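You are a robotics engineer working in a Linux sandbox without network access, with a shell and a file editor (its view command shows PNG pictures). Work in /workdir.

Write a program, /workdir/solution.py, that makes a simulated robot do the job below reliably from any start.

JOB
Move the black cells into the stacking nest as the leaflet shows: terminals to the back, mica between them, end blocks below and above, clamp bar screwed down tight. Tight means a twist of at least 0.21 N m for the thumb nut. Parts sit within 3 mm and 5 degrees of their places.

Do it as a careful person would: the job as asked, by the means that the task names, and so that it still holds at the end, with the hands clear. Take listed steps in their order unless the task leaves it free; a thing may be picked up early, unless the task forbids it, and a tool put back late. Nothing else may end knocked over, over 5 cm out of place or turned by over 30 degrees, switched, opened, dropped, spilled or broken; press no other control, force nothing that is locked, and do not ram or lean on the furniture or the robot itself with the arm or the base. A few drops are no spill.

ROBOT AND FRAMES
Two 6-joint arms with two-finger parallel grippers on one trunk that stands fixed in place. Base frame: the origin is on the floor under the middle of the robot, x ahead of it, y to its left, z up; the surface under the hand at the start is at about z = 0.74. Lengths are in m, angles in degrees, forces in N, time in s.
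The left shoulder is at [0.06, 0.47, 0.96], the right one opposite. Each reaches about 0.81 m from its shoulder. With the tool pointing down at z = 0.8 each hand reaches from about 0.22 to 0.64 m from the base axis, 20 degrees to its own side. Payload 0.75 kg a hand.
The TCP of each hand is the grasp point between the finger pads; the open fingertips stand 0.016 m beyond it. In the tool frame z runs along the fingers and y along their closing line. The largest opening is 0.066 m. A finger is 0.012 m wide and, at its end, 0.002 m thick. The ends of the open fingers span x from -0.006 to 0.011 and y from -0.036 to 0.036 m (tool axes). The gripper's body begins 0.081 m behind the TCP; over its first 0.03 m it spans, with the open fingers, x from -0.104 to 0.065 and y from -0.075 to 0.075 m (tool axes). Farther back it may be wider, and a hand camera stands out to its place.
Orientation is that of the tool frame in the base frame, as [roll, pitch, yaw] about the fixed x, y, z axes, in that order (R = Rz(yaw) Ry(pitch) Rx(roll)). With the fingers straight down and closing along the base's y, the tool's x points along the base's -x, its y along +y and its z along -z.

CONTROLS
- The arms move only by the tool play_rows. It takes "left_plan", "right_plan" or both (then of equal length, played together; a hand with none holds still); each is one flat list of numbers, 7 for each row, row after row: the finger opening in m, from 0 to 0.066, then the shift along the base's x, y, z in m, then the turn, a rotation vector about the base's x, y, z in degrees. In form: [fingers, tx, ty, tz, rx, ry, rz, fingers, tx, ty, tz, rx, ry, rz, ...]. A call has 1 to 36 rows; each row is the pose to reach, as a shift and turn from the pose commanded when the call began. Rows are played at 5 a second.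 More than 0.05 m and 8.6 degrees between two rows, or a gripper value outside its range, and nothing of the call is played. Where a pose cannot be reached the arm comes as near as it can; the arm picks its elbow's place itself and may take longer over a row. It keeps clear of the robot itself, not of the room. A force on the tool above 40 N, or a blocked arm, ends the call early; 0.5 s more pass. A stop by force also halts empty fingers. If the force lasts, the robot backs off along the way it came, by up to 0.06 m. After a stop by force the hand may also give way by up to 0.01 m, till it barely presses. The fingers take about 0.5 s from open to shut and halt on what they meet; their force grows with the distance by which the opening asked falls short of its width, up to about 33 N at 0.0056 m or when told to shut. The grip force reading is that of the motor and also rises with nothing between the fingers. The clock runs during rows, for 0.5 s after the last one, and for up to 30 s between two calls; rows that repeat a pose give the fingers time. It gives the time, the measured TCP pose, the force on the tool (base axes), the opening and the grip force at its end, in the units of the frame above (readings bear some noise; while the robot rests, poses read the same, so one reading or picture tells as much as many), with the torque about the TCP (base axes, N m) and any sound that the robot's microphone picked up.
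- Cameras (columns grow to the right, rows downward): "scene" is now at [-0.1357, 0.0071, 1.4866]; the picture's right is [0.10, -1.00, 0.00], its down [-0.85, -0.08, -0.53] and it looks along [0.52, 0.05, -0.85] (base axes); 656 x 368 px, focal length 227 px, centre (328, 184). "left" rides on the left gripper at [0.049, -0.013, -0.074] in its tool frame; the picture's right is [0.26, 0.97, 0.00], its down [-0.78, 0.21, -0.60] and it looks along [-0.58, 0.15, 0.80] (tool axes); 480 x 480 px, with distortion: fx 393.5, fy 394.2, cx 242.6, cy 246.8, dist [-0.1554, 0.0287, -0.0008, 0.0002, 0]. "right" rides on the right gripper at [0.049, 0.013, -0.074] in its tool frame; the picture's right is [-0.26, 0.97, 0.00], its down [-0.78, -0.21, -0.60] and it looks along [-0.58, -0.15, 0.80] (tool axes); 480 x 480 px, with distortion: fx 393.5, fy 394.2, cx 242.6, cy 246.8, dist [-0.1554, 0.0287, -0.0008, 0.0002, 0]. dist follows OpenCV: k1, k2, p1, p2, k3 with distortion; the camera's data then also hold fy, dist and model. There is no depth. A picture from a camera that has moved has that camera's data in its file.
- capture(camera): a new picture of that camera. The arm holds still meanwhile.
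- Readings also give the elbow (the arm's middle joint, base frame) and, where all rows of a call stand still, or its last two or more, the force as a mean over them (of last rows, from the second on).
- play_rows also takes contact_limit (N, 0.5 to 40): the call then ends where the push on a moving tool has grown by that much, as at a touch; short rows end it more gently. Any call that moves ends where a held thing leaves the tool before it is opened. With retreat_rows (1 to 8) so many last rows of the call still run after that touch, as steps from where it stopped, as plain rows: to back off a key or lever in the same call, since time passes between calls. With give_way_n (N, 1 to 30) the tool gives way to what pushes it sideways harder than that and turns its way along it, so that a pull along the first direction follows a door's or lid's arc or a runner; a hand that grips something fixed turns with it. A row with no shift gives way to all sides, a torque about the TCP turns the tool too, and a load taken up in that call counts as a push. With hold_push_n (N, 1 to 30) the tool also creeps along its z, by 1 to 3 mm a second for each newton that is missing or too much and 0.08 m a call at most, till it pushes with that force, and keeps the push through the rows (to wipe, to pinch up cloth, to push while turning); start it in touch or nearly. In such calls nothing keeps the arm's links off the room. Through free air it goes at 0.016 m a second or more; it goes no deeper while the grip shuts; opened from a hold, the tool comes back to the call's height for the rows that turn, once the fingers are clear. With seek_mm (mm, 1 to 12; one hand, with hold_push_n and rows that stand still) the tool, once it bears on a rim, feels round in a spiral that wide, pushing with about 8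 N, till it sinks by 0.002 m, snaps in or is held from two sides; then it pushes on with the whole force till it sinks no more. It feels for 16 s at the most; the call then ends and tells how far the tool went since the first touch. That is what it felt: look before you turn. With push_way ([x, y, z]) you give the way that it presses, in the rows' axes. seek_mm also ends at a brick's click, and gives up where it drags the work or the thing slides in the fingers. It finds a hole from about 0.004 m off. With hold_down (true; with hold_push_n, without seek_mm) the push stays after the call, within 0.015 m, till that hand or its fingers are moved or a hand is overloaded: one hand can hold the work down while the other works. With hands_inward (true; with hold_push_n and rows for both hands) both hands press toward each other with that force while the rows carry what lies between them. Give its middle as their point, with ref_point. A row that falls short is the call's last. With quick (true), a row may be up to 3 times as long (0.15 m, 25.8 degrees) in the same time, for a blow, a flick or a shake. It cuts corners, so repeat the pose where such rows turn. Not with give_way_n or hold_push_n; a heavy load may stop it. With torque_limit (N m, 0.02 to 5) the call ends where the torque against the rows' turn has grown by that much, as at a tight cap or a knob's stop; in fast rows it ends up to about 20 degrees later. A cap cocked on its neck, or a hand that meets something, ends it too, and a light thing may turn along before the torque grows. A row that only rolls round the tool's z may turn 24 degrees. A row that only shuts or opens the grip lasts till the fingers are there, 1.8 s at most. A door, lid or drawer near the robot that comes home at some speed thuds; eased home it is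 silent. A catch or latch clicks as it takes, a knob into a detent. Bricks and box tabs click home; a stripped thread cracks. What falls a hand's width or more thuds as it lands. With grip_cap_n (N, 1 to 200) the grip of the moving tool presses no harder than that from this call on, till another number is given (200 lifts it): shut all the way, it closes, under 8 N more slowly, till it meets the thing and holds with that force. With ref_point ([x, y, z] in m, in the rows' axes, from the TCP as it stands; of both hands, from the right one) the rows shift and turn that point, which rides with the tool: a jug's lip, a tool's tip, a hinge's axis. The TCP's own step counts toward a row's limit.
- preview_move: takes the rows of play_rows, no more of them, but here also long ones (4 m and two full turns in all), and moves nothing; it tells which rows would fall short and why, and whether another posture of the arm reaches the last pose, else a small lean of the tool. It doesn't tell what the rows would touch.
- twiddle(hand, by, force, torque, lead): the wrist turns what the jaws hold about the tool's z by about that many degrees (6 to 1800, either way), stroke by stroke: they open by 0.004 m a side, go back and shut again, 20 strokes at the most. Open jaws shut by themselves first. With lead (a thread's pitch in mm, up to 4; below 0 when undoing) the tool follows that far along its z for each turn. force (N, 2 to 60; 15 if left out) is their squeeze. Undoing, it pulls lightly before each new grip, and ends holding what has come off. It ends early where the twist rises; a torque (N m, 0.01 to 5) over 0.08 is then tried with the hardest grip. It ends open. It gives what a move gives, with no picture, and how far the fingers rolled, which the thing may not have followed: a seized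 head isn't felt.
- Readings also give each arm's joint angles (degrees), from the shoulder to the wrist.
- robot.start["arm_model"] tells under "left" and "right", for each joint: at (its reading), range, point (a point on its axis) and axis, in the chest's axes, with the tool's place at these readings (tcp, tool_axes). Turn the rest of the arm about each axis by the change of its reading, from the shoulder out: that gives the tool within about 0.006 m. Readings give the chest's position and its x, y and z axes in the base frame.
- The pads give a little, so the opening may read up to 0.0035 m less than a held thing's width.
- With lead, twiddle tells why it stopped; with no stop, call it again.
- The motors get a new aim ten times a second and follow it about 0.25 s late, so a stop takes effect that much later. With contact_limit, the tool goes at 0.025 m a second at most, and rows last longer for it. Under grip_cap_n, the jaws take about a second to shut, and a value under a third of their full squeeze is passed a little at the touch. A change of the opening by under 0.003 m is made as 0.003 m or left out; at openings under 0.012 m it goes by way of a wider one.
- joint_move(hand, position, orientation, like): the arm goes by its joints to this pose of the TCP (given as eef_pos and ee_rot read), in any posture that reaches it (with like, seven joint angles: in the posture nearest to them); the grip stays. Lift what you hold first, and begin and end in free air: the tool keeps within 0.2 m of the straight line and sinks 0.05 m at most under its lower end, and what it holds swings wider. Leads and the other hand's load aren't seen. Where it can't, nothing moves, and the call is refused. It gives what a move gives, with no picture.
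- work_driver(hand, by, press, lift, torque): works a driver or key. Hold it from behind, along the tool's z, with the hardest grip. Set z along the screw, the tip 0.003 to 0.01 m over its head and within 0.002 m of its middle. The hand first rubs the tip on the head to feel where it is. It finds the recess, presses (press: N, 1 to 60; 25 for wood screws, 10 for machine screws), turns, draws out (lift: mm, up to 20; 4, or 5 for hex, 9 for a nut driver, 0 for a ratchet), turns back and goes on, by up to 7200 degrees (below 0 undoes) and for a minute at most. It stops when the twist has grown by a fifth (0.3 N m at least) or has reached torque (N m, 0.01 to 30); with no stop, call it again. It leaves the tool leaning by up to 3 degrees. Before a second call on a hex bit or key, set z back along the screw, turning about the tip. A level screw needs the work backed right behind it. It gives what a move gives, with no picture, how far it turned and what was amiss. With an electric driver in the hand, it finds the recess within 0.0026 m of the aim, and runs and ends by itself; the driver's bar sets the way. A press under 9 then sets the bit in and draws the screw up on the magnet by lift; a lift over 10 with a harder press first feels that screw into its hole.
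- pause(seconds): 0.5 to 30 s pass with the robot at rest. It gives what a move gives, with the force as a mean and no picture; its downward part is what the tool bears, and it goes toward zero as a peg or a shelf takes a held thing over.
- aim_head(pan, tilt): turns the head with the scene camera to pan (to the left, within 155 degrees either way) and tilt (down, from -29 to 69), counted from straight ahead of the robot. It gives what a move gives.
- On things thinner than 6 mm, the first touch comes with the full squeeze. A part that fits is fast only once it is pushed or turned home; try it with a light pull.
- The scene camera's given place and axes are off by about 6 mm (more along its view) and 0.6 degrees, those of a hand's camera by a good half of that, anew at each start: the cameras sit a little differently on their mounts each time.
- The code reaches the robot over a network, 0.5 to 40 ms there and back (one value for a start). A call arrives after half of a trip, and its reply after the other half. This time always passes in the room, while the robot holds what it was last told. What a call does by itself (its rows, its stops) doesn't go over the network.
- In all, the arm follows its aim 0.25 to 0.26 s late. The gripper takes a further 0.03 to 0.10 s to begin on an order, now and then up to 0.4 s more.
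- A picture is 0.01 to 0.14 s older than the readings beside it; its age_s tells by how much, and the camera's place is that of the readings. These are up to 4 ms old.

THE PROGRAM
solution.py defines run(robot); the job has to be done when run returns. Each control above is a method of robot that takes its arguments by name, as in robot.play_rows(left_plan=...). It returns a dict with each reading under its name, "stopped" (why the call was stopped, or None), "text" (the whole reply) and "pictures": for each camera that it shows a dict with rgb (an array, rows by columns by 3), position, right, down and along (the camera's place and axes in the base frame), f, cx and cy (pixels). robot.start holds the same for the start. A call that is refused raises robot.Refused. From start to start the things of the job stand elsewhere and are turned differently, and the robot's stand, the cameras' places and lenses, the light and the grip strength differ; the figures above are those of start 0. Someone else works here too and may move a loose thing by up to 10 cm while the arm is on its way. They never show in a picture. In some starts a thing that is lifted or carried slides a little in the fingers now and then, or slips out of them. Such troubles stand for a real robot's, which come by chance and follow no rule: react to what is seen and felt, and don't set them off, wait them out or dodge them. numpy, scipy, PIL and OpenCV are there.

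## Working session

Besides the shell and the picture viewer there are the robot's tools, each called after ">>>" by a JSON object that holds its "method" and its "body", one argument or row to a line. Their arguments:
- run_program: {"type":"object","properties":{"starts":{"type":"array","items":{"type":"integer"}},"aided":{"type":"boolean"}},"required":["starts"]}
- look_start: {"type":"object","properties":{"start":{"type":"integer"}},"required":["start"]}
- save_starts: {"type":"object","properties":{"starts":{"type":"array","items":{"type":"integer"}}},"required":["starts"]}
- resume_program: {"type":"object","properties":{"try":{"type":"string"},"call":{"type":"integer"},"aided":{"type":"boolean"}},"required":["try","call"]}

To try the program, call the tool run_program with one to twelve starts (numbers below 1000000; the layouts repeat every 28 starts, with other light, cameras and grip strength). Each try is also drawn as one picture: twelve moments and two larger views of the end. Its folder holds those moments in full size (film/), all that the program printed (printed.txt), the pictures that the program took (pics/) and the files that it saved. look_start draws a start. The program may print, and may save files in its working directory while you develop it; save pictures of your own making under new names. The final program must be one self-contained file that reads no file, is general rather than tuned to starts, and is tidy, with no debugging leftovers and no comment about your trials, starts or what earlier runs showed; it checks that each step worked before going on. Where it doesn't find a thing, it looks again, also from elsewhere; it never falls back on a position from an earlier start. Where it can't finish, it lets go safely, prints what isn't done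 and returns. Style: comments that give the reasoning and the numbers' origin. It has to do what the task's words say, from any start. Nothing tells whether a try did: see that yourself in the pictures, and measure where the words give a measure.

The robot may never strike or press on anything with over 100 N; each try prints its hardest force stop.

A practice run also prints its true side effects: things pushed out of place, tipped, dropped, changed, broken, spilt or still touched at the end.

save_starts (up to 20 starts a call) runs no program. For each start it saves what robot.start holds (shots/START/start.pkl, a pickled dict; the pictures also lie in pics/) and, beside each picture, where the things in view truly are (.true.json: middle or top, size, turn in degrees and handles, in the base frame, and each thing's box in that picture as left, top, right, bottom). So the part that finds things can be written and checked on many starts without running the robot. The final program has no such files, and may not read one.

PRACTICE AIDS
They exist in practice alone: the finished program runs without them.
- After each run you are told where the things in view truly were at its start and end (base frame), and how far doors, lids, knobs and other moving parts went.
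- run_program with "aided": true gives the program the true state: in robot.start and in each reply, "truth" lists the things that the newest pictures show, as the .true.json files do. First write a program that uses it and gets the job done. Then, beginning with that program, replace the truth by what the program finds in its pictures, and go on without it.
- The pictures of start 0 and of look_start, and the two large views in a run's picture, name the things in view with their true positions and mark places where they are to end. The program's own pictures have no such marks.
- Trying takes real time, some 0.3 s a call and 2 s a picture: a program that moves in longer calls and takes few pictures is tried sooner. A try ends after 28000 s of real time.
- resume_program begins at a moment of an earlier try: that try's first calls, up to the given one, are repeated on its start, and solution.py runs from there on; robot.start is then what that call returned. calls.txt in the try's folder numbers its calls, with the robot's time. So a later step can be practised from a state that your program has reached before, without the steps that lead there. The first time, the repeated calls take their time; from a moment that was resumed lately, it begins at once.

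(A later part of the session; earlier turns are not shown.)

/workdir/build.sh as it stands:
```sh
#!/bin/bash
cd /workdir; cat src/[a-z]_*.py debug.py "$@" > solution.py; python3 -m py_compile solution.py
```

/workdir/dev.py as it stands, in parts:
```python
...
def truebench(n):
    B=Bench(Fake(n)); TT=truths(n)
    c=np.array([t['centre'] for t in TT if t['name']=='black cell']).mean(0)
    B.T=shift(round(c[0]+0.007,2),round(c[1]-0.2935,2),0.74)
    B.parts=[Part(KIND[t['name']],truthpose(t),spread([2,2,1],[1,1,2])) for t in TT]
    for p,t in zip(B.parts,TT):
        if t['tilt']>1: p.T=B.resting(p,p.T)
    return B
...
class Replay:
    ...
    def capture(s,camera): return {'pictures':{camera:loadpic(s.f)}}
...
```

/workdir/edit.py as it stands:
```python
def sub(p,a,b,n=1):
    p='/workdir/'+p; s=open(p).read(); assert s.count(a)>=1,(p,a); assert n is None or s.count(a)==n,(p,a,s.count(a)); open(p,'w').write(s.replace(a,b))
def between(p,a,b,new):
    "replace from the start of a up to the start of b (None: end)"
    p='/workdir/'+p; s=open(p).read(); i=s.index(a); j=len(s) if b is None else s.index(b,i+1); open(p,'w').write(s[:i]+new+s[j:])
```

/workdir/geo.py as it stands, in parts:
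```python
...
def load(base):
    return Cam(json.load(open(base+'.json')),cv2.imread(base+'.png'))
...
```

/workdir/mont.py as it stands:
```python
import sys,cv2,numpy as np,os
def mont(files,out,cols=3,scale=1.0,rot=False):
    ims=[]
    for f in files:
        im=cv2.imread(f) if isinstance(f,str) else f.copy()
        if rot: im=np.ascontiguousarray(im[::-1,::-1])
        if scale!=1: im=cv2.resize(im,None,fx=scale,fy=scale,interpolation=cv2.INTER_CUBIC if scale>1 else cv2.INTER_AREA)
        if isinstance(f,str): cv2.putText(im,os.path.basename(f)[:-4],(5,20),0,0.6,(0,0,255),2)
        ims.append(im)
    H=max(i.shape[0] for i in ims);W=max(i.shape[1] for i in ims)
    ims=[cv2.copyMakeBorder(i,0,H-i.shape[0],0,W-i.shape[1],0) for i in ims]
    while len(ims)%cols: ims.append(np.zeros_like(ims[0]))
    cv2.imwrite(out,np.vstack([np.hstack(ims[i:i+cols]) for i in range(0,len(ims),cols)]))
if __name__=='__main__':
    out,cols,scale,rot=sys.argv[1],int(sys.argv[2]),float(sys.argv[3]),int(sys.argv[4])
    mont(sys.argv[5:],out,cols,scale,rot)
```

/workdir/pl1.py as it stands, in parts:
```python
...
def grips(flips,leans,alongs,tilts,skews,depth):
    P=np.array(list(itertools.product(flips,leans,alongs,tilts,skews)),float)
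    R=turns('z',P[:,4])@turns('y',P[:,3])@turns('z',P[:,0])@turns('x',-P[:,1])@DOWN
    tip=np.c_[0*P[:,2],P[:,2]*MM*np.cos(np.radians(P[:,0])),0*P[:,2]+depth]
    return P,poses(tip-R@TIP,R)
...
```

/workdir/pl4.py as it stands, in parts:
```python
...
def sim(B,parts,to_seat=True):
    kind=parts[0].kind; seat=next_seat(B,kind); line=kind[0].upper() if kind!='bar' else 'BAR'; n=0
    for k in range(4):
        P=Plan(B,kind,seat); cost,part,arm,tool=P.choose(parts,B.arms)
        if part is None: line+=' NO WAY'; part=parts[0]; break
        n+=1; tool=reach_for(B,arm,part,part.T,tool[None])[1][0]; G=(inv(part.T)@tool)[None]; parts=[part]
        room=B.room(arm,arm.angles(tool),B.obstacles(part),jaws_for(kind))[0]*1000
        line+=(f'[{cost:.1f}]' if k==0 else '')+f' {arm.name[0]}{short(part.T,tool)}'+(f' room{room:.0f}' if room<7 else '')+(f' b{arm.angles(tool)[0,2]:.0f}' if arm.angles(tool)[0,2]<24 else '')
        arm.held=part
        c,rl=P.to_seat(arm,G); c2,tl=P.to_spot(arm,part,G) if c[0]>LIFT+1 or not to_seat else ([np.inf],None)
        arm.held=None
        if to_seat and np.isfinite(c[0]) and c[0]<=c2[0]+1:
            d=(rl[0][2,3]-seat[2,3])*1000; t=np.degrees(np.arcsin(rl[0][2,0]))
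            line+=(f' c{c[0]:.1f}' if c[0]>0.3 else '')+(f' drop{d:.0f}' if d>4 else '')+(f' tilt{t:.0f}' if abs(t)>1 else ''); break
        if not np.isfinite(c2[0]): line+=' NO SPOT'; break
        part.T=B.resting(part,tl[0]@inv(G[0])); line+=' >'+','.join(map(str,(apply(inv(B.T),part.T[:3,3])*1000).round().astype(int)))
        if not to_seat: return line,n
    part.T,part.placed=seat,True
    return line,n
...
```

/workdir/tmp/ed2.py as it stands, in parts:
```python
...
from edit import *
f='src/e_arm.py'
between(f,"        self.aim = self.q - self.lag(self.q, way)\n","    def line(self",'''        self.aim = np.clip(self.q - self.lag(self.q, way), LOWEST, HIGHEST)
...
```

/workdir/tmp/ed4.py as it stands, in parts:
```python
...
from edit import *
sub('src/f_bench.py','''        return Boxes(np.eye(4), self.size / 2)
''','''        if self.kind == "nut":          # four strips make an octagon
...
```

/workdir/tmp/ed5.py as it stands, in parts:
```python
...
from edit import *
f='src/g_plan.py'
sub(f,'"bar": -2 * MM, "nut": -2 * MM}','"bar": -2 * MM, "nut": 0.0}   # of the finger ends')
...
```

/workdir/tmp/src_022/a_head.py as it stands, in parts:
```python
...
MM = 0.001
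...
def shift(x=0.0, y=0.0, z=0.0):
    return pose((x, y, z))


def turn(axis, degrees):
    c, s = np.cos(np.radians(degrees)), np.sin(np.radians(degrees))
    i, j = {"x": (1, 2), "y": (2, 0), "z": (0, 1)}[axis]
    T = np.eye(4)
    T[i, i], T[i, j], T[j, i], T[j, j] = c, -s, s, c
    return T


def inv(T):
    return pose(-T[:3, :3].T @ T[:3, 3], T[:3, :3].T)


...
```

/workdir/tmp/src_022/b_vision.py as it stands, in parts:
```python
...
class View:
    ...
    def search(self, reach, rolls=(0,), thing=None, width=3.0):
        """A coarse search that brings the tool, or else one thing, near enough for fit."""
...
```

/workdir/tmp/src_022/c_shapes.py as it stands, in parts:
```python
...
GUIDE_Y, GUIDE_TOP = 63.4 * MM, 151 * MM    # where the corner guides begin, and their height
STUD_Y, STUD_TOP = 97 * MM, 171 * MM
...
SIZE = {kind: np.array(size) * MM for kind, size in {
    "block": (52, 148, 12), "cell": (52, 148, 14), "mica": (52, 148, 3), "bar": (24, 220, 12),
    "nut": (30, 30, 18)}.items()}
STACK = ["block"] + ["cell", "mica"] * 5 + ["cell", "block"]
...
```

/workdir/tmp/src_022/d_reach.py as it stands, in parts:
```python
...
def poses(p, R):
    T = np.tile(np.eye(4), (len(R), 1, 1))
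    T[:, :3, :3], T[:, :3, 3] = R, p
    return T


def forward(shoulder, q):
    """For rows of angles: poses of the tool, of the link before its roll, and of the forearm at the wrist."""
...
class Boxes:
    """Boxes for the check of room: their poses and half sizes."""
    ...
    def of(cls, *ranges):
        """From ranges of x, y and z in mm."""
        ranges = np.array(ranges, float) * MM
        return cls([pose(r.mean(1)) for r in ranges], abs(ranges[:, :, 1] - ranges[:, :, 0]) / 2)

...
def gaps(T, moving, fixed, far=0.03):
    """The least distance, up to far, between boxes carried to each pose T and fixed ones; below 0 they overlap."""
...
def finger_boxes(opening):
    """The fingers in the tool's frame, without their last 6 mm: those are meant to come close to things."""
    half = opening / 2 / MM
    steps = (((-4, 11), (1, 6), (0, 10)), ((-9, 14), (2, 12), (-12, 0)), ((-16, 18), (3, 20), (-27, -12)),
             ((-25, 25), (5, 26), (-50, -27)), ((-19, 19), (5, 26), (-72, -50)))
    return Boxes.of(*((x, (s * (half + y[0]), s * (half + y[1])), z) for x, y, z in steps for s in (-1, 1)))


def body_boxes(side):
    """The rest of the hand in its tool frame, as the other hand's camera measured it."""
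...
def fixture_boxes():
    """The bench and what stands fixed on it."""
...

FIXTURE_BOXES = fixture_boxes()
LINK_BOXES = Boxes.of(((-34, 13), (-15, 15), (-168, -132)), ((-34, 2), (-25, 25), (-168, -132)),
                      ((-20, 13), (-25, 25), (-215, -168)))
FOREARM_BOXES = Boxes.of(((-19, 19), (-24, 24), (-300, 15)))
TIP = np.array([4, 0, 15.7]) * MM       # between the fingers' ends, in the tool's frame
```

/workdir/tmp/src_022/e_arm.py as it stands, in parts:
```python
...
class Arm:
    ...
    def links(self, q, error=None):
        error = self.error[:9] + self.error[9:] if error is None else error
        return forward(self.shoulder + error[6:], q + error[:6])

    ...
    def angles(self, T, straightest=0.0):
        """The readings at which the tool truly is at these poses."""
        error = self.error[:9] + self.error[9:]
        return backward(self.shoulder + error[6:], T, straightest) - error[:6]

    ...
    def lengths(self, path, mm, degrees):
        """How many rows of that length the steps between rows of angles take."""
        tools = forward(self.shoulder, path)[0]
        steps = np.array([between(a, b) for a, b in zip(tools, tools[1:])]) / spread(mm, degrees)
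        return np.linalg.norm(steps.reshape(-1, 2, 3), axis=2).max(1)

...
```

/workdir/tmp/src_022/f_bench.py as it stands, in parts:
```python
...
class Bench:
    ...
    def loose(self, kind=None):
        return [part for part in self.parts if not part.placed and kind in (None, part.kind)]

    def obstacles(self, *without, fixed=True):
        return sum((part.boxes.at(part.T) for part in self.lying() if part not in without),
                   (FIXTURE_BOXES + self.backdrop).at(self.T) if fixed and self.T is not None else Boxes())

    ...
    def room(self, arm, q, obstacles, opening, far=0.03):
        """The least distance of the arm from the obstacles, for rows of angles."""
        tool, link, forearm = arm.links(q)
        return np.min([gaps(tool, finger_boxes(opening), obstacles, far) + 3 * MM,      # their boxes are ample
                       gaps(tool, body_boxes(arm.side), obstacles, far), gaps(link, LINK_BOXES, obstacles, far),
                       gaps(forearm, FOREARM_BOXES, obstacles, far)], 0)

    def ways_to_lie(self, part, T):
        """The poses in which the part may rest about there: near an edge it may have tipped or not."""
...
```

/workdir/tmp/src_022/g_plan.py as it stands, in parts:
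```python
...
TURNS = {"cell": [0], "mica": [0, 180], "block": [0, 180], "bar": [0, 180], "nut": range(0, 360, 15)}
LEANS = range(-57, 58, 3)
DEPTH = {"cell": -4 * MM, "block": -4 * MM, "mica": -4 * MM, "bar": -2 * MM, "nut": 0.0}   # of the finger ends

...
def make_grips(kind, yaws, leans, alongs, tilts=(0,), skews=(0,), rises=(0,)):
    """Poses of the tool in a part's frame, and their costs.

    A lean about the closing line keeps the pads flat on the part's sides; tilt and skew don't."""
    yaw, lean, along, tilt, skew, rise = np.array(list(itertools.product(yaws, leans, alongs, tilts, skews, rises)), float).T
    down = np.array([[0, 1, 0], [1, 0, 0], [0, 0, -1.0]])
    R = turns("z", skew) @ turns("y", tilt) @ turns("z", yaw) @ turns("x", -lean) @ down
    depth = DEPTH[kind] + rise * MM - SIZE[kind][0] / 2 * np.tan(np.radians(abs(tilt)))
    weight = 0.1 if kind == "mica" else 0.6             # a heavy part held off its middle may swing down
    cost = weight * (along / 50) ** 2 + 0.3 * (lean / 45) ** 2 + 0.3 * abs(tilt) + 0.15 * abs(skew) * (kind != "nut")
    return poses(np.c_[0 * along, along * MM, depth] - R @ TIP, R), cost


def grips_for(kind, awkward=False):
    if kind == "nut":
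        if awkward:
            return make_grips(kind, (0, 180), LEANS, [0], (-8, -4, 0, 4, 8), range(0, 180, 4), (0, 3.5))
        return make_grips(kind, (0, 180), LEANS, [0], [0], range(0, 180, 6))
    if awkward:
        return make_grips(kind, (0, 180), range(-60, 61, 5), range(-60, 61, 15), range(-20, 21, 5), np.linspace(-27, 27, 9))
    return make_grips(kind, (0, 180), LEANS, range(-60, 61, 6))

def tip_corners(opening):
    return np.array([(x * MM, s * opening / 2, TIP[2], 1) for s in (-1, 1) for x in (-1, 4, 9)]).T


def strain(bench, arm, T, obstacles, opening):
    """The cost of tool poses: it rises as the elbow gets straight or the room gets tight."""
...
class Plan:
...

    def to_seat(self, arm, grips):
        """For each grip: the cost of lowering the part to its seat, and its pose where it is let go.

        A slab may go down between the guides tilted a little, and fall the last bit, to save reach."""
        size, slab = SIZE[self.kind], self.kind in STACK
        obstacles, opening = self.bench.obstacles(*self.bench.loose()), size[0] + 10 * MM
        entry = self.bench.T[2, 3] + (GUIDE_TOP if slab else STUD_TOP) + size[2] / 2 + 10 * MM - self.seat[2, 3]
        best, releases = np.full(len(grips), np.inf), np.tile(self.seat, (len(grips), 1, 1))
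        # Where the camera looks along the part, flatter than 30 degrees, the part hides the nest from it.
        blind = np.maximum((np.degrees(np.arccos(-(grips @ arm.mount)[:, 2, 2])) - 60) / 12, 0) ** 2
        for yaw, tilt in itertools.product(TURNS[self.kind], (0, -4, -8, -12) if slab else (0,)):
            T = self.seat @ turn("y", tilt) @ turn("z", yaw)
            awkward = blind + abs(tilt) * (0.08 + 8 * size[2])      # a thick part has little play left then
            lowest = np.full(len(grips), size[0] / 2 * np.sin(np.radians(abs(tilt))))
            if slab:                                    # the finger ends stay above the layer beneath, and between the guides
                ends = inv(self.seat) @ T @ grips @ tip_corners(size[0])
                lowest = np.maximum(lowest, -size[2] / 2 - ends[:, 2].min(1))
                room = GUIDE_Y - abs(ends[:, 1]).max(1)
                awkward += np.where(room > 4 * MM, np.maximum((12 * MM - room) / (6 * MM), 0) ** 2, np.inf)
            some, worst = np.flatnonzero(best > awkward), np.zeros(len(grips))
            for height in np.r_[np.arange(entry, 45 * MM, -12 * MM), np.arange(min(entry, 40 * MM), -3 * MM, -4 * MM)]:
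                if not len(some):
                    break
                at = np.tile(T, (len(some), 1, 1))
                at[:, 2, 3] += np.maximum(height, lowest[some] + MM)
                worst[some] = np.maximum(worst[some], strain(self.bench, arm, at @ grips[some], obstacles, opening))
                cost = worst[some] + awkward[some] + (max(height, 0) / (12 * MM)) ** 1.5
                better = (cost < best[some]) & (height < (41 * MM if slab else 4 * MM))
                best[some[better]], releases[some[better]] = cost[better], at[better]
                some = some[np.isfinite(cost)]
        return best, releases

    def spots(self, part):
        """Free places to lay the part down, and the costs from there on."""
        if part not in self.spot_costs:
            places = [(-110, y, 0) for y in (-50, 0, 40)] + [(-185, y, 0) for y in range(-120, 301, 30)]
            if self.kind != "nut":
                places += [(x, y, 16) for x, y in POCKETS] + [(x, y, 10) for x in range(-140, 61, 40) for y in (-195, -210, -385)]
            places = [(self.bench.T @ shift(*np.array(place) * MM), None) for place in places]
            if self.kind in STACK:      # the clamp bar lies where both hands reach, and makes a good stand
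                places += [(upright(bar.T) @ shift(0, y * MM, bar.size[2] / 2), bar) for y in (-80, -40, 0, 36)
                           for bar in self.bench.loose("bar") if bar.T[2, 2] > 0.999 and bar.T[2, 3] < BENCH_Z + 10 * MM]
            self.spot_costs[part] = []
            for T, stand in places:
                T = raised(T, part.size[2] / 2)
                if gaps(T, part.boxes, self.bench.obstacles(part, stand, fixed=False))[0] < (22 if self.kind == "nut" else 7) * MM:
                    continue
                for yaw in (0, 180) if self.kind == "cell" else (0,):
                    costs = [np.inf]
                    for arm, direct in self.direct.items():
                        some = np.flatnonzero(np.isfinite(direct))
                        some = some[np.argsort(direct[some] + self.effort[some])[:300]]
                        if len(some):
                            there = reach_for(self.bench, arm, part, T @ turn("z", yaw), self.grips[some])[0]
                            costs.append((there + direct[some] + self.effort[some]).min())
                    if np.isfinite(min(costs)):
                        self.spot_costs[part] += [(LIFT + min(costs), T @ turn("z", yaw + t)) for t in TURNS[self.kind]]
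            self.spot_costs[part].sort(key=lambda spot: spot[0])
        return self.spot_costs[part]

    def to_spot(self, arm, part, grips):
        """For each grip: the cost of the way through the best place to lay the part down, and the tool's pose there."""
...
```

View /workdir/runs/022_start51/film/06_1135s.png

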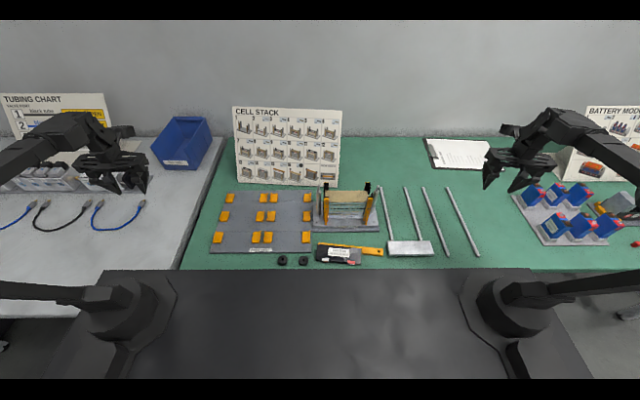

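```bash
cd /workdir && cat > an24.py <<'EOF'
from dev import *
import re,collections
D=pickle.load(open('runs/024_start23/body.pkl','rb'))
print(collections.Counter(re.sub(r'[-\d.]+','#',re.sub(r'row [\d, ]+','row',t))[:110] for _,_,_,t in D).most_common(12))
for name,Ts,n,t in D[:12]: print(name,n,len(Ts),t[:200])
EOF
python3 an24.py
```

```text
[("right hand would fall short: row(row: the arm would meet the robot's body; short by # m and # degrees; no clea", 143), ('every row is in reach', 99), ("left hand would fall short: row(row: the arm would meet the robot's body; short by # m and # degrees; no clear", 72), ('right hand would fall short: row(row: joint # at its end (# is at the shoulder); short by # m and # degrees; n', 6), ('left hand would fall short: row(row: joint # at its end (# is at the shoulder); short by # m and # degrees; no', 5), ('right hand would fall short: row(row: joint # at its end (# is at the shoulder); short by # m and # degrees; a', 4), ('left hand would fall short: row(row: joint # at its end (# is at the shoulder); short by # m and # degrees; an', 1)]
left 7 27 every row is in reach
right 7 27 right hand would fall short: row 19, 20, 21, 22, 23, 24, 25, 26, 27, 28, 29, 30, 31, 32, 33, 34 (row 19: the arm would meet the robot's body; short by 0.003 m and 0.0 degrees; no clear posture reaches
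right 7 27 every row is in reach
left 7 27 left hand would fall short: row 16, 17, 18, 19, 20, 21, 22, 23, 24, 25, 26, 27, 28, 29, 30, 31, 32, 33, 34 (row 16: the arm would meet the robot's body; short by 0.008 m and 0.0 degrees; no clear post
right 7 27 right hand would fall short: row 23, 24, 25, 26, 27, 28, 29, 30, 31, 32, 33, 34 (row 23: the arm would meet the robot's body; short by 0.007 m and 0.0 degrees; no clear posture reaches the last pose f
right 7 22 right hand would fall short: row 21, 22, 23, 24, 25, 26, 27, 28, 29 (row 21: the arm would meet the robot's body; short by 0.004 m and 0.0 degrees; no clear posture reaches the last pose from here)
left 7 27 left hand would fall short: row 23, 24, 25, 26, 27, 28, 29, 30, 31, 32, 33, 34 (row 23: the arm would meet the robot's body; short by 0.009 m and 0.0 degrees; no clear posture reaches the last pose fr
right 7 27 right hand would fall short: row 33, 34 (row 33: the arm would meet the robot's body; short by 0.01 m and 0.0 degrees; no clear posture reaches the last pose from here; it does with the tool turned by
right 7 27 right hand would fall short: row 19, 20, 21, 22, 23, 24, 25, 26, 27, 28, 29, 30, 31, 32, 33, 34 (row 19: the arm would meet the robot's body; short by 0.006 m and 0.0 degrees; no clear posture reaches
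left 7 27 left hand would fall short: row 28, 29, 30, 31, 32, 33, 34 (row 28: the arm would meet the robot's body; short by 0.007 m and 0.0 degrees; no clear posture reaches the last pose from here)
right 7 25 right hand would fall short: row 20, 21, 22, 23, 24, 25, 26, 27, 28, 29, 30, 31, 32 (row 20: the arm would meet the robot's body; short by 0.01 m and 0.0 degrees; no clear posture reaches the last pos
right 7 27 every row is in reach
```

```bash
cd /workdir && cat > an24.py <<'EOF'
from dev import *
import re,collections
D=pickle.load(open('runs/024_start23/body.pkl','rb'))
B=truebench(23); arms={a.name:a for a in B.arms}
hit,free=[],[]
for name,Ts,n,t in D:
    m=re.search(r"\(row (\d+): the arm would meet the robot's body; short by ([\d.]+)",t)
    if m:
        k=int(m[1])-1-n
        if k>=1: hit.append((name,shift(x=float(m[2]))@Ts[k]))
    elif 'every' in t: free.append((name,Ts[-1]))
print(len(hit),len(free))
def dist(items,x0,z0,y0=0.6):
    body=Boxes.of(((-300,x0),(-y0*1000,y0*1000),(0,z0)))
    out=np.zeros((len(items),4))
    for nm,arm in arms.items():
        ii=[i for i,(a,_) in enumerate(items) if a==nm]
        q=arm.angles(np.array([items[i][1] for i in ii])); tool,link,fore=arm.links(q)
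        out[ii]=np.array([gaps(tool,finger_boxes(0.066),body,0.1),gaps(tool,body_boxes(arm.side),body,0.1),gaps(link,LINK_BOXES,body,0.1),gaps(fore,FOREARM_BOXES,body,0.1)]).T
    return out*1000
for z0 in (780,800,820,840,860,880,900):
    for x0 in (100,130,150,170):
        d=dist(hit,x0,z0).min(1); f=dist(free,x0,z0).min(1)
        print(z0,x0,'hit pct',np.percentile(d,[2,10,50,90,98,100]).round(0),'sd',d.std().round(1),'free below',(f<np.median(d)).sum())
EOF
python3 an24.py
```

```text
215 99
780 100 hit pct [ 69.  72.  78.  88.  94. 100.] sd 6.5 free below 0
780 130 hit pct [ 45.  47.  54.  67.  74. 100.] sd 9.1 free below 0
780 150 hit pct [ 26.  28.  38.  56.  66. 100.] sd 12.7 free below 0
780 170 hit pct [  9.  11.  23.  53.  60. 100.] sd 17.0 free below 0
800 100 hit pct [ 59.  66.  76.  81.  84. 100.] sd 6.8 free below 2
800 130 hit pct [ 41.  44.  48.  55.  58. 100.] sd 6.7 free below 0
800 150 hit pct [ 25.  26.  32.  40.  47. 100.] sd 9.0 free below 0
800 170 hit pct [  5.   6.  15.  33.  40. 100.] sd 13.0 free below 0
820 100 hit pct [ 52.  59.  71.  78.  79. 100.] sd 8.5 free below 34
820 130 hit pct [ 32.  36.  44.  49.  50. 100.] sd 6.7 free below 1
820 150 hit pct [ 19.  22.  26.  30.  32. 100.] sd 7.2 free below 1
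820 170 hit pct [  4.   5.   9.  14.  21. 100.] sd 9.3 free below 0
840 100 hit pct [ 43.  55.  69.  77.  79. 100.] sd 10.6 free below 47
840 130 hit pct [ 19.  30.  40.  47.  49. 100.] sd 8.6 free below 8
840 150 hit pct [ 10.  14.  22.  28.  29. 100.] sd 7.9 free below 1
840 170 hit pct [ -4.   0.   5.   8.  10. 100.] sd 8.5 free below 0
860 100 hit pct [24. 46. 67. 77. 79. 85.] sd 13.2 free below 47
860 130 hit pct [10. 23. 37. 47. 49. 85.] sd 10.8 free below 47
860 150 hit pct [-4.  6. 19. 27. 29. 85.] sd 9.6 free below 8
860 170 hit pct [-13.  -8.   1.   7.   9.  85.] sd 8.7 free below 1
880 100 hit pct [13. 41. 67. 77. 79. 79.] sd 15.7 free below 54
880 130 hit pct [ 3. 16. 37. 47. 49. 65.] sd 13.3 free below 48
880 150 hit pct [-13.   1.  17.  27.  29.  65.] sd 11.4 free below 47
880 170 hit pct [-26. -16.  -2.   7.   9.  65.] sd 10.2 free below 7
900 100 hit pct [11. 36. 67. 77. 79. 79.] sd 17.0 free below 98
900 130 hit pct [-17.   7.  37.  47.  49.  49.] sd 16.2 free below 48
900 150 hit pct [-18.  -5.  17.  27.  29.  45.] sd 13.9 free below 48
900 170 hit pct [-34. -20.  -3.   7.   9.  45.] sd 11.7 free below 48
```

```bash
cd /workdir && sed -i 's/for z0 in (780,800,820,840,860,880,900):/for z0 in (820,825,830,835,840,845):/; s/for x0 in (100,130,150,170):/for x0 in (165,170,175,180):/' an24.py && cat >> an24.py <<'EOF'
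d=dist(hit,175,835)
for i in np.argsort(-d.min(1))[:8]: print(hit[i][0],hit[i][1][:3,3]*1000,d[i],arms[hit[i][0]].angles(hit[i][1])[0])
EOF
python3 an24.py
```

```text
215 99
820 165 hit pct [  9.  10.  13.  17.  23. 100.] sd 8.6 free below 0
820 170 hit pct [  4.   5.   9.  14.  21. 100.] sd 9.3 free below 0
820 175 hit pct [ -1.   1.   5.  13.  20. 100.] sd 10.2 free below 0
820 180 hit pct [ -5.  -4.   0.  12.  20. 100.] sd 11.3 free below 0
825 165 hit pct [  8.  10.  12.  15.  18. 100.] sd 8.2 free below 0
825 170 hit pct [  4.   5.   8.  11.  17. 100.] sd 8.8 free below 0
825 175 hit pct [ -1.   0.   4.   8.  15. 100.] sd 9.5 free below 0
825 180 hit pct [ -6.  -5.  -1.   7.  15. 100.] sd 10.5 free below 0
830 165 hit pct [  6.   8.  11.  14.  15. 100.] sd 8.0 free below 0
830 170 hit pct [  3.   4.   7.   9.  12. 100.] sd 8.5 free below 0
830 175 hit pct [ -1.  -0.   3.   5.  10. 100.] sd 9.1 free below 0
830 180 hit pct [ -6.  -5.  -2.   2.  10. 100.] sd 9.8 free below 0
835 165 hit pct [  2.   6.  10.  13.  15. 100.] sd 8.1 free below 0
835 170 hit pct [ -0.   2.   6.   8.  10. 100.] sd 8.4 free below 0
835 175 hit pct [ -3.  -1.   1.   4.   6. 100.] sd 8.8 free below 0
835 180 hit pct [ -7.  -6.  -3.  -0.   5. 100.] sd 9.3 free below 0
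840 165 hit pct [  0.   3.   9.  13.  14. 100.] sd 8.1 free below 1
840 170 hit pct [ -4.   0.   5.   8.  10. 100.] sd 8.5 free below 0
840 175 hit pct [ -6.  -4.   0.   3.   5. 100.] sd 8.7 free below 0
840 180 hit pct [ -9.  -7.  -4.  -1.   1. 100.] sd 9.1 free below 0
845 165 hit pct [ -1.   1.   8.  13.  14. 100.] sd 8.4 free below 1
845 170 hit pct [ -5.  -3.   4.   8.   9. 100.] sd 8.5 free below 1
845 175 hit pct [ -9.  -6.  -1.   3.   4. 100.] sd 8.8 free below 0
845 180 hit pct [-12.  -9.  -5.  -2.   0. 100.] sd 9.1 free below 0
right [ 152.  -381.2  970. ] [100. 100. 100. 100.] [-10.7 -53.4 144.   31.7  83.9  51.3]
left [186.  391.6 900. ] [ 48.8  65.7 100.  100. ] [-66.9   2.2 133.6  25.8  78.8  13.7]
right [ 140.  -374.2  900. ] [ 47.4  56.2 100.  100. ] [ 66.   10.  127.2  -9.8  87.    6.9]
right [ 159.  -362.8  900. ] [ 43.7 100.  100.  100. ] [ 65.1  -9.  134.9 -13.6  71.4 108.6]
left [210. 113. 840.] [  5.9  31.9  95.4 100. ] [-70.7  49.5  70.6   6.7  92.   45.5]
right [ 238.  -221.4  775. ] [  5.7  11.6  73.6 100. ] [ 59.3  30.9 115.6 -11.9  39.4 103.4]
right [244.  -88.5 775. ] [  5.7   7.   70.3 100. ] [ 65.7  42.   93.3  -4.5  42.6 116.1]
left [248.  -49.3 775. ] [  5.7   5.4  70.6 100. ] [-71.8  64.7  48.1   5.1  67.5 -13.7]
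```

```bash
cd /workdir && sed -n 164,190p runs/022_start51/calls.txt | tr '\n' ';'; sed -n '310,328p' runs/022_start51/printed.txt | cut -c1-190; python3 - <<'EOF'
from mont import mont
import cv2,numpy as np
ims=[cv2.imread(f'/workdir/runs/022_start51/v{n:03d}.jpg') for n in (51,52,53)]
cv2.imwrite('/workdir/tmp/m.png',np.hstack(ims))
EOF
```

```text
164 333.2 s play_rows;165 334.2 s play_rows;166 335.1 s play_rows;167 335.1 s capture;168 336.8 s play_rows;169 338.1 s play_rows;170 339.2 s play_rows;171 339.2 s capture;172 340.9 s play_rows;173 348.9 s play_rows;174 355.2 s play_rows;175 355.2 s capture;176 356.8 s play_rows;177 357.7 s play_rows;178 358.6 s play_rows;179 358.6 s capture;180 360.5 s play_rows;181 362.0 s play_rows;182 363.4 s play_rows;183 365.3 s play_rows;184 371.4 s play_rows;185 371.4 s capture;186 381.1 s play_rows;187 381.2 s capture;188 384.6 s play_rows;189 384.6 s capture;190 386.7 s play_rows;    rests [-0.4, 0.2, 27.1, 0.3, 0.1, -179.8] 0.84
CHECKPOINT 1 call 149 t=246.1,298.6 cpu=62
  look46 c152 left fix 174/188 d=[1.6 0.9 0.8 0.3 0.3 0. ] | 292/335 d=[-0.4 -1.1 -0.9 -0.1 -1.4 -0.6]
    take cell left lean-0.0 tilt0.0 yaw0.0 x0.0 al0.0 d-4.0 off [ 3.2  0.4 32.8  0.3  3.1  0.1]
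  look47 c156 left fix 152/175 d=[-0.1  0.4  0.   0.   0.2 -0. ] | 272/371 d=[ 0.3 -0.2  0.   0.1 -0.3 -0. ]
    take cell left lean-0.0 tilt0.0 yaw0.0 x0.0 al0.0 d-4.0 off [ 0.4  0.9 19.1  0.1  0.7  0.1]
    at grip [ 0.6 -0.2 -0.2 -0.1 -0.3  0.1] touch False F[1.1, -0.4, 2.4] T[0.13, 0.07, 0.0] 
    opening 0.0516 32.8
  look48 c160 left fix 119/137 d=[ 0.1 -0.  -0.1 -0.   0.  -0. ] | 277/359 d=[ 0.2  0.5  0.3  0.1 -0.2  0.2]
    held lean-0.4 tilt-0.1 yaw0.2 x-0.5 al0.0 d-4.2 at [-97.7, 208.4, 51.9, 0.6, -1.4, -0.3] 0.0516
    to seat [inf] [0.0, 0.0, 41.0, 0.0, 0.0, 0.0]
    lay cell [-145.0, 32.2, 19.1, 0.0, 0.0, 177.0] [2.3]
  look49 c163 left fix 93/97 d=[-1.   3.7 -2.6  0.7  0.3  0.4] | 299/357 d=[ 0.1 -0.2 -0.6  1.2  0.3 -0.1]
    held lean-0.0 tilt-1.4 yaw0.1 x-0.3 al-0.1 d-4.8 at [-148.7, 33.0, 43.9, 0.2, 1.3, 177.2] 0.0516
  look50 c167 left fix 79/79 d=[-0.7  0.4 -0.5  0.   0.  -0.1] | 298/360 d=[ 0.   0.   0.   0.1  0.  -0. ]
    held lean-0.0 tilt-1.4 yaw0.0 x-0.3 al-0.1 d-4.8 at [-145.9, 31.9, 29.4, -0.1, 0.1, 176.7] 0.0516
      lower [-1.   0.8 -1.2 -0.1 -0.1 -0.3] F[-0.6, -1.6, 1.1] T[0.3, 0.09, -0.02] 
    laid [-146.1, 33.0, 17.9, 0.1, 0.1, 176.7] F[-0.6, -1.6, 1.1] T[0.3, 0.09, -0.02] 
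  look51 c171 left fix 111/114 d=[-0.1  0.3 -0.1  0.  -0.  -0.1] | 299/369 d=[ 1.  -0.3 -1.1  0.7  0.7 -0.1]
```

View /workdir/tmp/m.png

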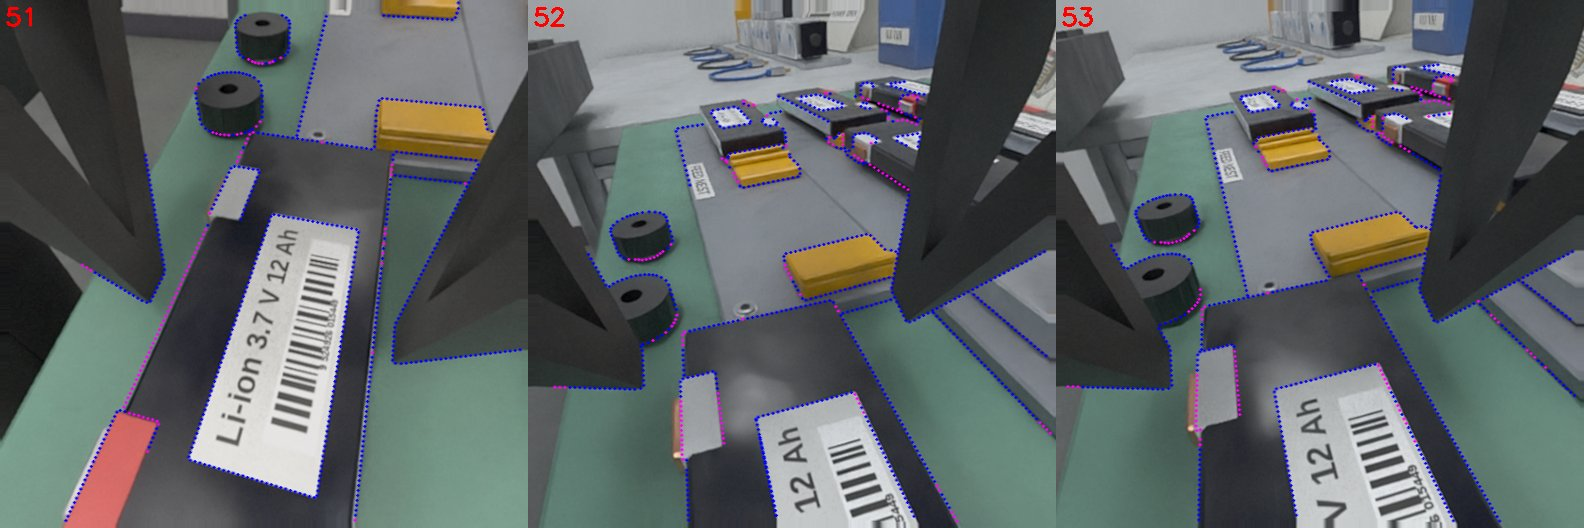

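```bash
cd /workdir && cat > ex24.py <<'EOF'

def run(robot):
    def show(r):
        print(r['t'], r['right_opening'], r['right_grip_force'], r['right_eef_pos'], r['right_contact_force'])
        c = robot.capture(camera='right')
        TT = c['truth']; TT = TT['things'] if isinstance(TT, dict) else TT
        print('   ', [(t['name'], t['centre'], t['yaw'], t['tilt']) for t in TT if t['centre'][0] < 0.32])
    show(robot.start)
    for o in (0.060, 0.057, 0.054, 0.050, 0.0, 0.0):
        show(robot.play_rows(right_plan=[o, 0, 0, 0, 0, 0, 0] * 2))
EOF
./build.sh ex24.py
```

```text
(no output)
```

>>> {"method": "resume_program", "body": {
  "try": "022_start51",
  "call": 180,
  "aided": true
}}

```text
start 51: the program ran to its end; ended at 371 s after 13 calls; force stops 1, the hardest at 47 N; side effects: st cell0 is still touched; st bar is still touched; picture: runs/025_start51/film.png
truly, at the start (base frame, m): end block middle [0.285, -0.31, 0.756], turned -90.0 degrees; black cell middle [0.335, 0.107, 0.763], turned -90.0 degrees; mica strip middle [0.273, -0.517, 0.75], turned -86.0 degrees; black cell middle [0.421, 0.107, 0.763], turned 90.0 degrees; mica strip middle [0.368, -0.306, 0.751], turned -85.0 degrees; black cell middle [0.515, 0.107, 0.763], turned -90.0 degrees; mica strip middle [0.374, -0.487, 0.751], turned -81.0 degrees; black cell middle [0.335, 0.28, 0.763], turned -90.0 degrees; mica strip middle [0.465, -0.312, 0.751], turned -87.0 degrees; black cell middle [0.423, 0.281, 0.763], turned -88.0 degrees; mica strip middle [0.46, -0.485, 0.751], turned -89.0 degrees; black cell middle [0.511, 0.28, 0.763], turned 90.0 degrees; end block middle [0.574, -0.299, 0.756], turned -71.0 degrees; clamp bar middle [0.283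, -0.108, 0.746], turned -93.0 degrees; thumb nut middle [0.54, -0.086, 0.749], turned -107.0 degrees; thumb nut middle [0.584, -0.165, 0.749], turned 51.0 degrees
truly, at the end (base frame, m): end block middle [0.285, -0.31, 0.756], turned -90.0 degrees; black cell middle [0.272, -0.068, 0.768], turned 87.0 degrees; mica strip middle [0.273, -0.517, 0.75], turned -86.0 degrees; black cell middle [0.421, 0.107, 0.763], turned 90.0 degrees; mica strip middle [0.368, -0.306, 0.751], turned -85.0 degrees; black cell middle [0.515, 0.107, 0.763], turned -90.0 degrees; mica strip middle [0.374, -0.487, 0.751], turned -81.0 degrees; black cell middle [0.335, 0.28, 0.763], turned -90.0 degrees; mica strip middle [0.465, -0.312, 0.751], turned -87.0 degrees; black cell middle [0.423, 0.281, 0.763], turned -88.0 degrees; mica strip middle [0.46, -0.485, 0.751], turned -89.0 degrees; black cell middle [0.511, 0.28, 0.763], turned 90.0 degrees; end block middle [0.429, -0.1, 0.768], turned 90.0 degrees; clamp bar middle [0.289, -0.11, 0.746], turned -93.0 degrees; thumb nut middle [0.246, 0.115, 0.749], turned -87.0 degrees; thumb nut middle [0.244, 0.047, 0.749], turned 51.0 degrees
360.5 0.0659 0.0 [0.2788, -0.0172, 0.7679] [0.3, 0.6, 3.6]
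    [('end block', [0.285, -0.31, 0.756], -90.0, 0), ('black cell', [0.274, -0.068, 0.761], 83.0, 32), ('mica strip', [0.273, -0.517, 0.75], -86.0, 6), ('clamp bar', [0.283, -0.108, 0.746], -93.0, 0), ('thumb nut', [0.246, 0.115, 0.749], -87.0, 0), ('thumb nut', [0.244, 0.047, 0.749], 51.0, 0)]
361.6 0.0602 0.7 [0.2774, -0.0174, 0.7667] [-1.9, 0.7, 2.8]
    [('end block', [0.285, -0.31, 0.756], -90.0, 0), ('black cell', [0.274, -0.068, 0.76], 83.0, 32), ('mica strip', [0.273, -0.517, 0.75], -86.0, 6), ('clamp bar', [0.285, -0.108, 0.746], -94.0, 0), ('thumb nut', [0.246, 0.115, 0.749], -87.0, 0), ('thumb nut', [0.244, 0.047, 0.749], 51.0, 0)]
362.6 0.0575 1.3 [0.2771, -0.0172, 0.7666] [-1.2, 1.2, 2.9]
    [('end block', [0.285, -0.31, 0.756], -90.0, 0), ('black cell', [0.275, -0.068, 0.76], 83.0, 33), ('mica strip', [0.273, -0.517, 0.75], -86.0, 6), ('clamp bar', [0.286, -0.108, 0.746], -95.0, 0), ('thumb nut', [0.246, 0.115, 0.749], -87.0, 0), ('thumb nut', [0.244, 0.047, 0.749], 51.0, 0)]
363.5 0.0545 0.3 [0.2763, -0.0174, 0.7666] [-1.6, -0.6, 2.1]
    [('end block', [0.285, -0.31, 0.756], -90.0, 0), ('black cell', [0.276, -0.068, 0.76], 83.0, 32), ('mica strip', [0.273, -0.517, 0.75], -86.0, 6), ('clamp bar', [0.286, -0.108, 0.746], -95.0, 0), ('thumb nut', [0.246, 0.115, 0.749], -87.0, 0), ('thumb nut', [0.244, 0.047, 0.749], 51.0, 0)]
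364.7 0.0508 1.2 [0.2762, -0.0174, 0.7665] [-1.6, -0.8, 2.2]
    [('end block', [0.285, -0.31, 0.756], -90.0, 0), ('black cell', [0.277, -0.068, 0.76], 82.0, 32), ('mica strip', [0.273, -0.517, 0.75], -86.0, 6), ('clamp bar', [0.287, -0.108, 0.746], -96.0, 0), ('thumb nut', [0.246, 0.115, 0.749], -87.0, 0), ('thumb nut', [0.244, 0.047, 0.749], 51.0, 0)]
370.4 0.0375 32.8 [0.2789, -0.0187, 0.7652] [-0.6, -2.0, 5.8]
    [('end block', [0.285, -0.31, 0.756], -90.0, 0), ('black cell', [0.272, -0.068, 0.768], 87.0, 88), ('mica strip', [0.273, -0.517, 0.75], -86.0, 6), ('clamp bar', [0.289, -0.11, 0.746], -93.0, 0), ('thumb nut', [0.246, 0.115, 0.749], -87.0, 0), ('thumb nut', [0.244, 0.047, 0.749], 51.0, 0)]
371.4 0.0375 32.5 [0.2789, -0.0187, 0.7652] [0.1, -1.7, 4.5]
    [('end block', [0.285, -0.31, 0.756], -90.0, 0), ('black cell', [0.272, -0.068, 0.768], 87.0, 88), ('mica strip', [0.273, -0.517, 0.75], -86.0, 6), ('clamp bar', [0.289, -0.11, 0.746], -93.0, 0), ('thumb nut', [0.246, 0.115, 0.749], -87.0, 0), ('thumb nut', [0.244, 0.047, 0.749], 51.0, 0)]
```

```bash
cd /workdir && cat > e1.py <<'EOF'
from edit import sub, between
sub('src/d_reach.py', '''FIXTURE_BOXES = fixture_boxes()
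''', '''FIXTURE_BOXES = fixture_boxes()
DECK = Boxes.of(((-300, 178), (-600, 600), (0, 838)))   # the robot's own body, as far as preview_move keeps the hands off it
''')
sub('src/f_bench.py', '''                   (FIXTURE_BOXES + self.backdrop).at(self.T) if fixed and self.T is not None else Boxes())''',
'''                   (FIXTURE_BOXES + self.backdrop).at(self.T) + DECK if fixed and self.T is not None else Boxes())''')
sub('src/f_bench.py', '''        tool, link, forearm = arm.links(q)
        return np.min([gaps(tool, finger_boxes(opening), obstacles, far) + 3 * MM,      # their boxes are ample
                       gaps(tool, body_boxes(arm.side), obstacles, far), gaps(link, LINK_BOXES, obstacles, far),
                       gaps(forearm, FOREARM_BOXES, obstacles, far)], 0)''',
'''        tool, link, forearm = arm.links(q)
        fingers, body = finger_boxes(opening), body_boxes(arm.side)
        return np.min([gaps(tool, fingers, obstacles, far) + 3 * MM,        # their boxes are ample
                       gaps(tool, body, obstacles, far), gaps(link, LINK_BOXES, obstacles, far),
                       gaps(forearm, FOREARM_BOXES, obstacles, far),
                       gaps(forward(arm.shoulder, q)[0], fingers + body, DECK, far)], 0)    # the robot goes by its readings''')
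sub('src/g_plan.py', '''    cost = weight * (along / 50) ** 2 + 0.3 * (lean / 45) ** 2 + 0.3 * abs(tilt) + 0.15 * abs(skew) * (kind != "nut")
    return poses(np.c_[0 * along, along * MM, depth] - R @ TIP, R), cost
''', '''    cost = weight * (along / 50) ** 2 + 0.3 * (lean / 45) ** 2 + 0.3 * abs(tilt) + 0.15 * abs(skew) * (kind != "nut")
    across = 2 * MM * (abs(along) > 15) * (kind == "cell")     # over a terminal a cell's middle is that much farther back
    return poses(np.c_[across, along * MM, depth] - R @ TIP, R), cost


def squared(grips):
    """The grips that come out of these when the pads have turned the part square to them."""
    R = grips[:, :3, :3]
    axis = np.cross(R[:, :, 1], np.c_[np.sign(R[:, 0, 1]), np.zeros((len(R), 2))])
    R = Rotation.from_rotvec(axis / np.sinc(np.arcsin(np.linalg.norm(axis, axis=1)) / np.pi)[:, None]).as_matrix() @ R
    return poses(grips[:, :3, 3] + (grips[:, :3, :3] - R) @ TIP, R)
''')
sub('src/g_plan.py', '''                    if len(some):
                        cost[some] += np.minimum(self.to_spot(arm, part, grips[some])[0], self.to_seat(arm, grips[some])[0])''',
'''                    if len(some):
                        held = grips[some] if self.kind == "nut" else squared(grips[some])
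                        cost[some] += np.minimum(self.to_spot(arm, part, held)[0], self.to_seat(arm, held)[0])''')
between('src/g_plan.py', '    def to_seat(self, arm, grips):', '    def spots(self, part):', '''    def to_seat(self, arm, grips):
        """For each grip: the cost of lowering the part to its seat, and its pose where it is let go.

        Where the arm doesn't reach all the way down, a slab goes between the guides at a slant, and slides the last bit."""
        size, slab = SIZE[self.kind], self.kind in STACK
        obstacles, opening = self.bench.obstacles(*self.bench.loose()), size[0] + 10 * MM
        rim = self.bench.T[2, 3] + (GUIDE_TOP if slab else STUD_TOP) + size[2] / 2 - self.seat[2, 3]
        best, releases = np.full(len(grips), np.inf), np.tile(self.seat, (len(grips), 1, 1))
        # Where the camera looks along the part, flatter than 30 degrees, the part hides the nest from it.
        blind = np.maximum((np.degrees(np.arccos(-(grips @ arm.mount)[:, 2, 2])) - 60) / 12, 0) ** 2
        for (tilt, slope), yaw in itertools.product(SLANTS.get(self.kind, [(0, 0)]), TURNS[self.kind]):
            T = self.seat @ turn("y", tilt) @ turn("x", slope) @ turn("z", yaw)
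            ends = inv(self.seat) @ T @ grips @ tip_corners(size[0])
            awkward = blind + abs(tilt) * (0.08 + 8 * size[2]) + 0.1 * abs(slope)
            lowest = np.full(len(grips), abs(T[2, :2]) @ size[:2] / 2)
            if slab:                                    # the finger ends stay above the layer beneath, and between the guides
                lowest = np.maximum(lowest, -size[2] / 2 - ends[:, 2].min(1))
                room = GUIDE_Y - abs(ends[:, 1]).max(1)
                awkward += np.where(room > 4 * MM, np.maximum((12 * MM - room) / (6 * MM), 0) ** 2, np.inf)
            some = np.flatnonzero((best > awkward) & (slope * ends[:, 1, 0] >= 30 * MM * abs(slope)))    # its free end is lower
            worst, most = np.zeros(len(grips)), FALL * slab
            for fall in np.r_[np.arange(rim + 10 * MM, most + 5 * MM, -12 * MM), np.arange(most, -MM, -4 * MM)]:
                if not len(some):
                    break
                at = np.tile(T, (len(some), 1, 1))
                at[:, 2, 3] += lowest[some] + fall + MM
                worst[some] = np.maximum(worst[some], strain(self.bench, arm, at @ grips[some], obstacles, opening))
                cost = worst[some] + awkward[some] + (abs(fall) / (12 * MM)) ** 1.5
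                better = (cost < best[some]) & (fall <= most)
                best[some[better]], releases[some[better]] = cost[better], at[better]
                some = some[worst[some] + awkward[some] < best[some]]
        return best, releases

''')
sub('src/g_plan.py', '''DEPTH = {''', '''FALL = 40 * MM                          # the most that a slab is left to slide down between the guides
# Slants between the guides: a tilt toward the robot, and a slope along the slab. Tilted by 8 degrees a cell wedges.
SLANTS = {kind: [(tilt, 0) for tilt in range(0, -most - 1, -4)] + list(itertools.product((0, -4), (7, -7, 14, -14)))
          for kind, most in (("cell", 4), ("block", 8), ("mica", 12))}
DEPTH = {''')
sub('src/g_plan.py', '''            if self.kind in STACK:      # the clamp''', '''            if self.kind in STACK and not os.environ.get("NOBAR"):      # the clamp''')
sub('src/e_arm.py', '''        return np.linalg.norm(steps.reshape(-1, 2, 3), axis=2).max(1)''',
'''        return np.maximum(np.linalg.norm(steps.reshape(-1, 2, 3), axis=2).max(1), abs(np.diff(path, axis=0)).max(1) / degrees)''')
sub('pl4.py', "G=(inv(part.T)@tool)[None];", "G=(inv(part.T)@tool)[None]; G=G if kind=='nut' else squared(G);")
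sub('pl4.py', "+(f' tilt{t:.0f}' if abs(t)>1 else ''); break", "+(f' tilt{t:.0f}' if abs(t)>1 else '')+(f' slope{np.degrees(np.arcsin(rl[0][2,1])):.0f}' if abs(rl[0][2,1])>0.02 else ''); break")
EOF
python3 e1.py && (NOBAR=1 python3 pl4.py 1 & python3 pl4.py 17 ; wait)
```

```text
== 1 [0.53, -0.0] legs 17 t 97 B[9.3] rL42a54 c7.2 drop17 tilt8 | C[7.8] lL36a-54 c5.7 drop29 tilt4 slope-14 | M[4.8] rL36a48 c3.2 drop9 tilt12 | C[7.0] lL39a-48 c5.0 drop31 slope-14 | M[3.0] rL20a-15 c3.0 drop22 tilt12 | C[4.7] lL-27a6 c4.6 drop27 tilt4 | M[1.8] rL21a-18 c1.7 drop15 tilt12 | C[2.5] lL-30a-0 c2.3 drop15 tilt4 | M[1.3] rL-30a6 c1.0 drop10 tilt8 | C[3.0] lL-25a15 c2.5 drop11 tilt4 | M[0.9] rL-39a18 c0.5 drop8 tilt4 | C[2.2] lL-0a-0 >-97,207,23 lL-42a-18 | B[1.3] rL-36a-18 drop6 | BAR[1.2] lL-36a48 room7 | N[0.0] lL-15a-0k-6 | N[0.2] rL-39a-0k-84
== 17 [0.53, -0.0] legs 18 t 101 N[2.5] rL48a0k-88 room5 >-185,-60,9 | B[9.6] rL42a54 room6 c7.2 drop17 tilt8 | C[7.8] lL36a-54 c5.7 drop29 tilt4 slope-14 | M[4.8] rL36a-48 c3.2 drop9 tilt-12 | C[7.0] lL39a-48 c5.0 drop31 slope-14 | M[3.0] rL20a-15 c3.0 drop22 tilt12 | C[4.7] lL-27a6 c4.6 drop27 tilt4 | M[1.9] rL-21a-6 c1.8 drop15 tilt12 | C[2.5] lL-30a-0 c2.3 drop15 tilt4 | M[1.3] rL-30a6 c1.0 drop10 tilt8 | C[3.0] lL-25a15 c2.5 drop11 tilt4 | M[1.6] rL24a-12 c1.3 drop11 tilt12 | C[2.2] lL-0a-0 >-97,207,23 lL-42a-18 | B[0.9] rL-36a-18 drop6 | BAR[0.7] rL-36a-30 room7 | N[0.0] lL-15a-0k12 | N[0.5] rL-45a0k-24
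```

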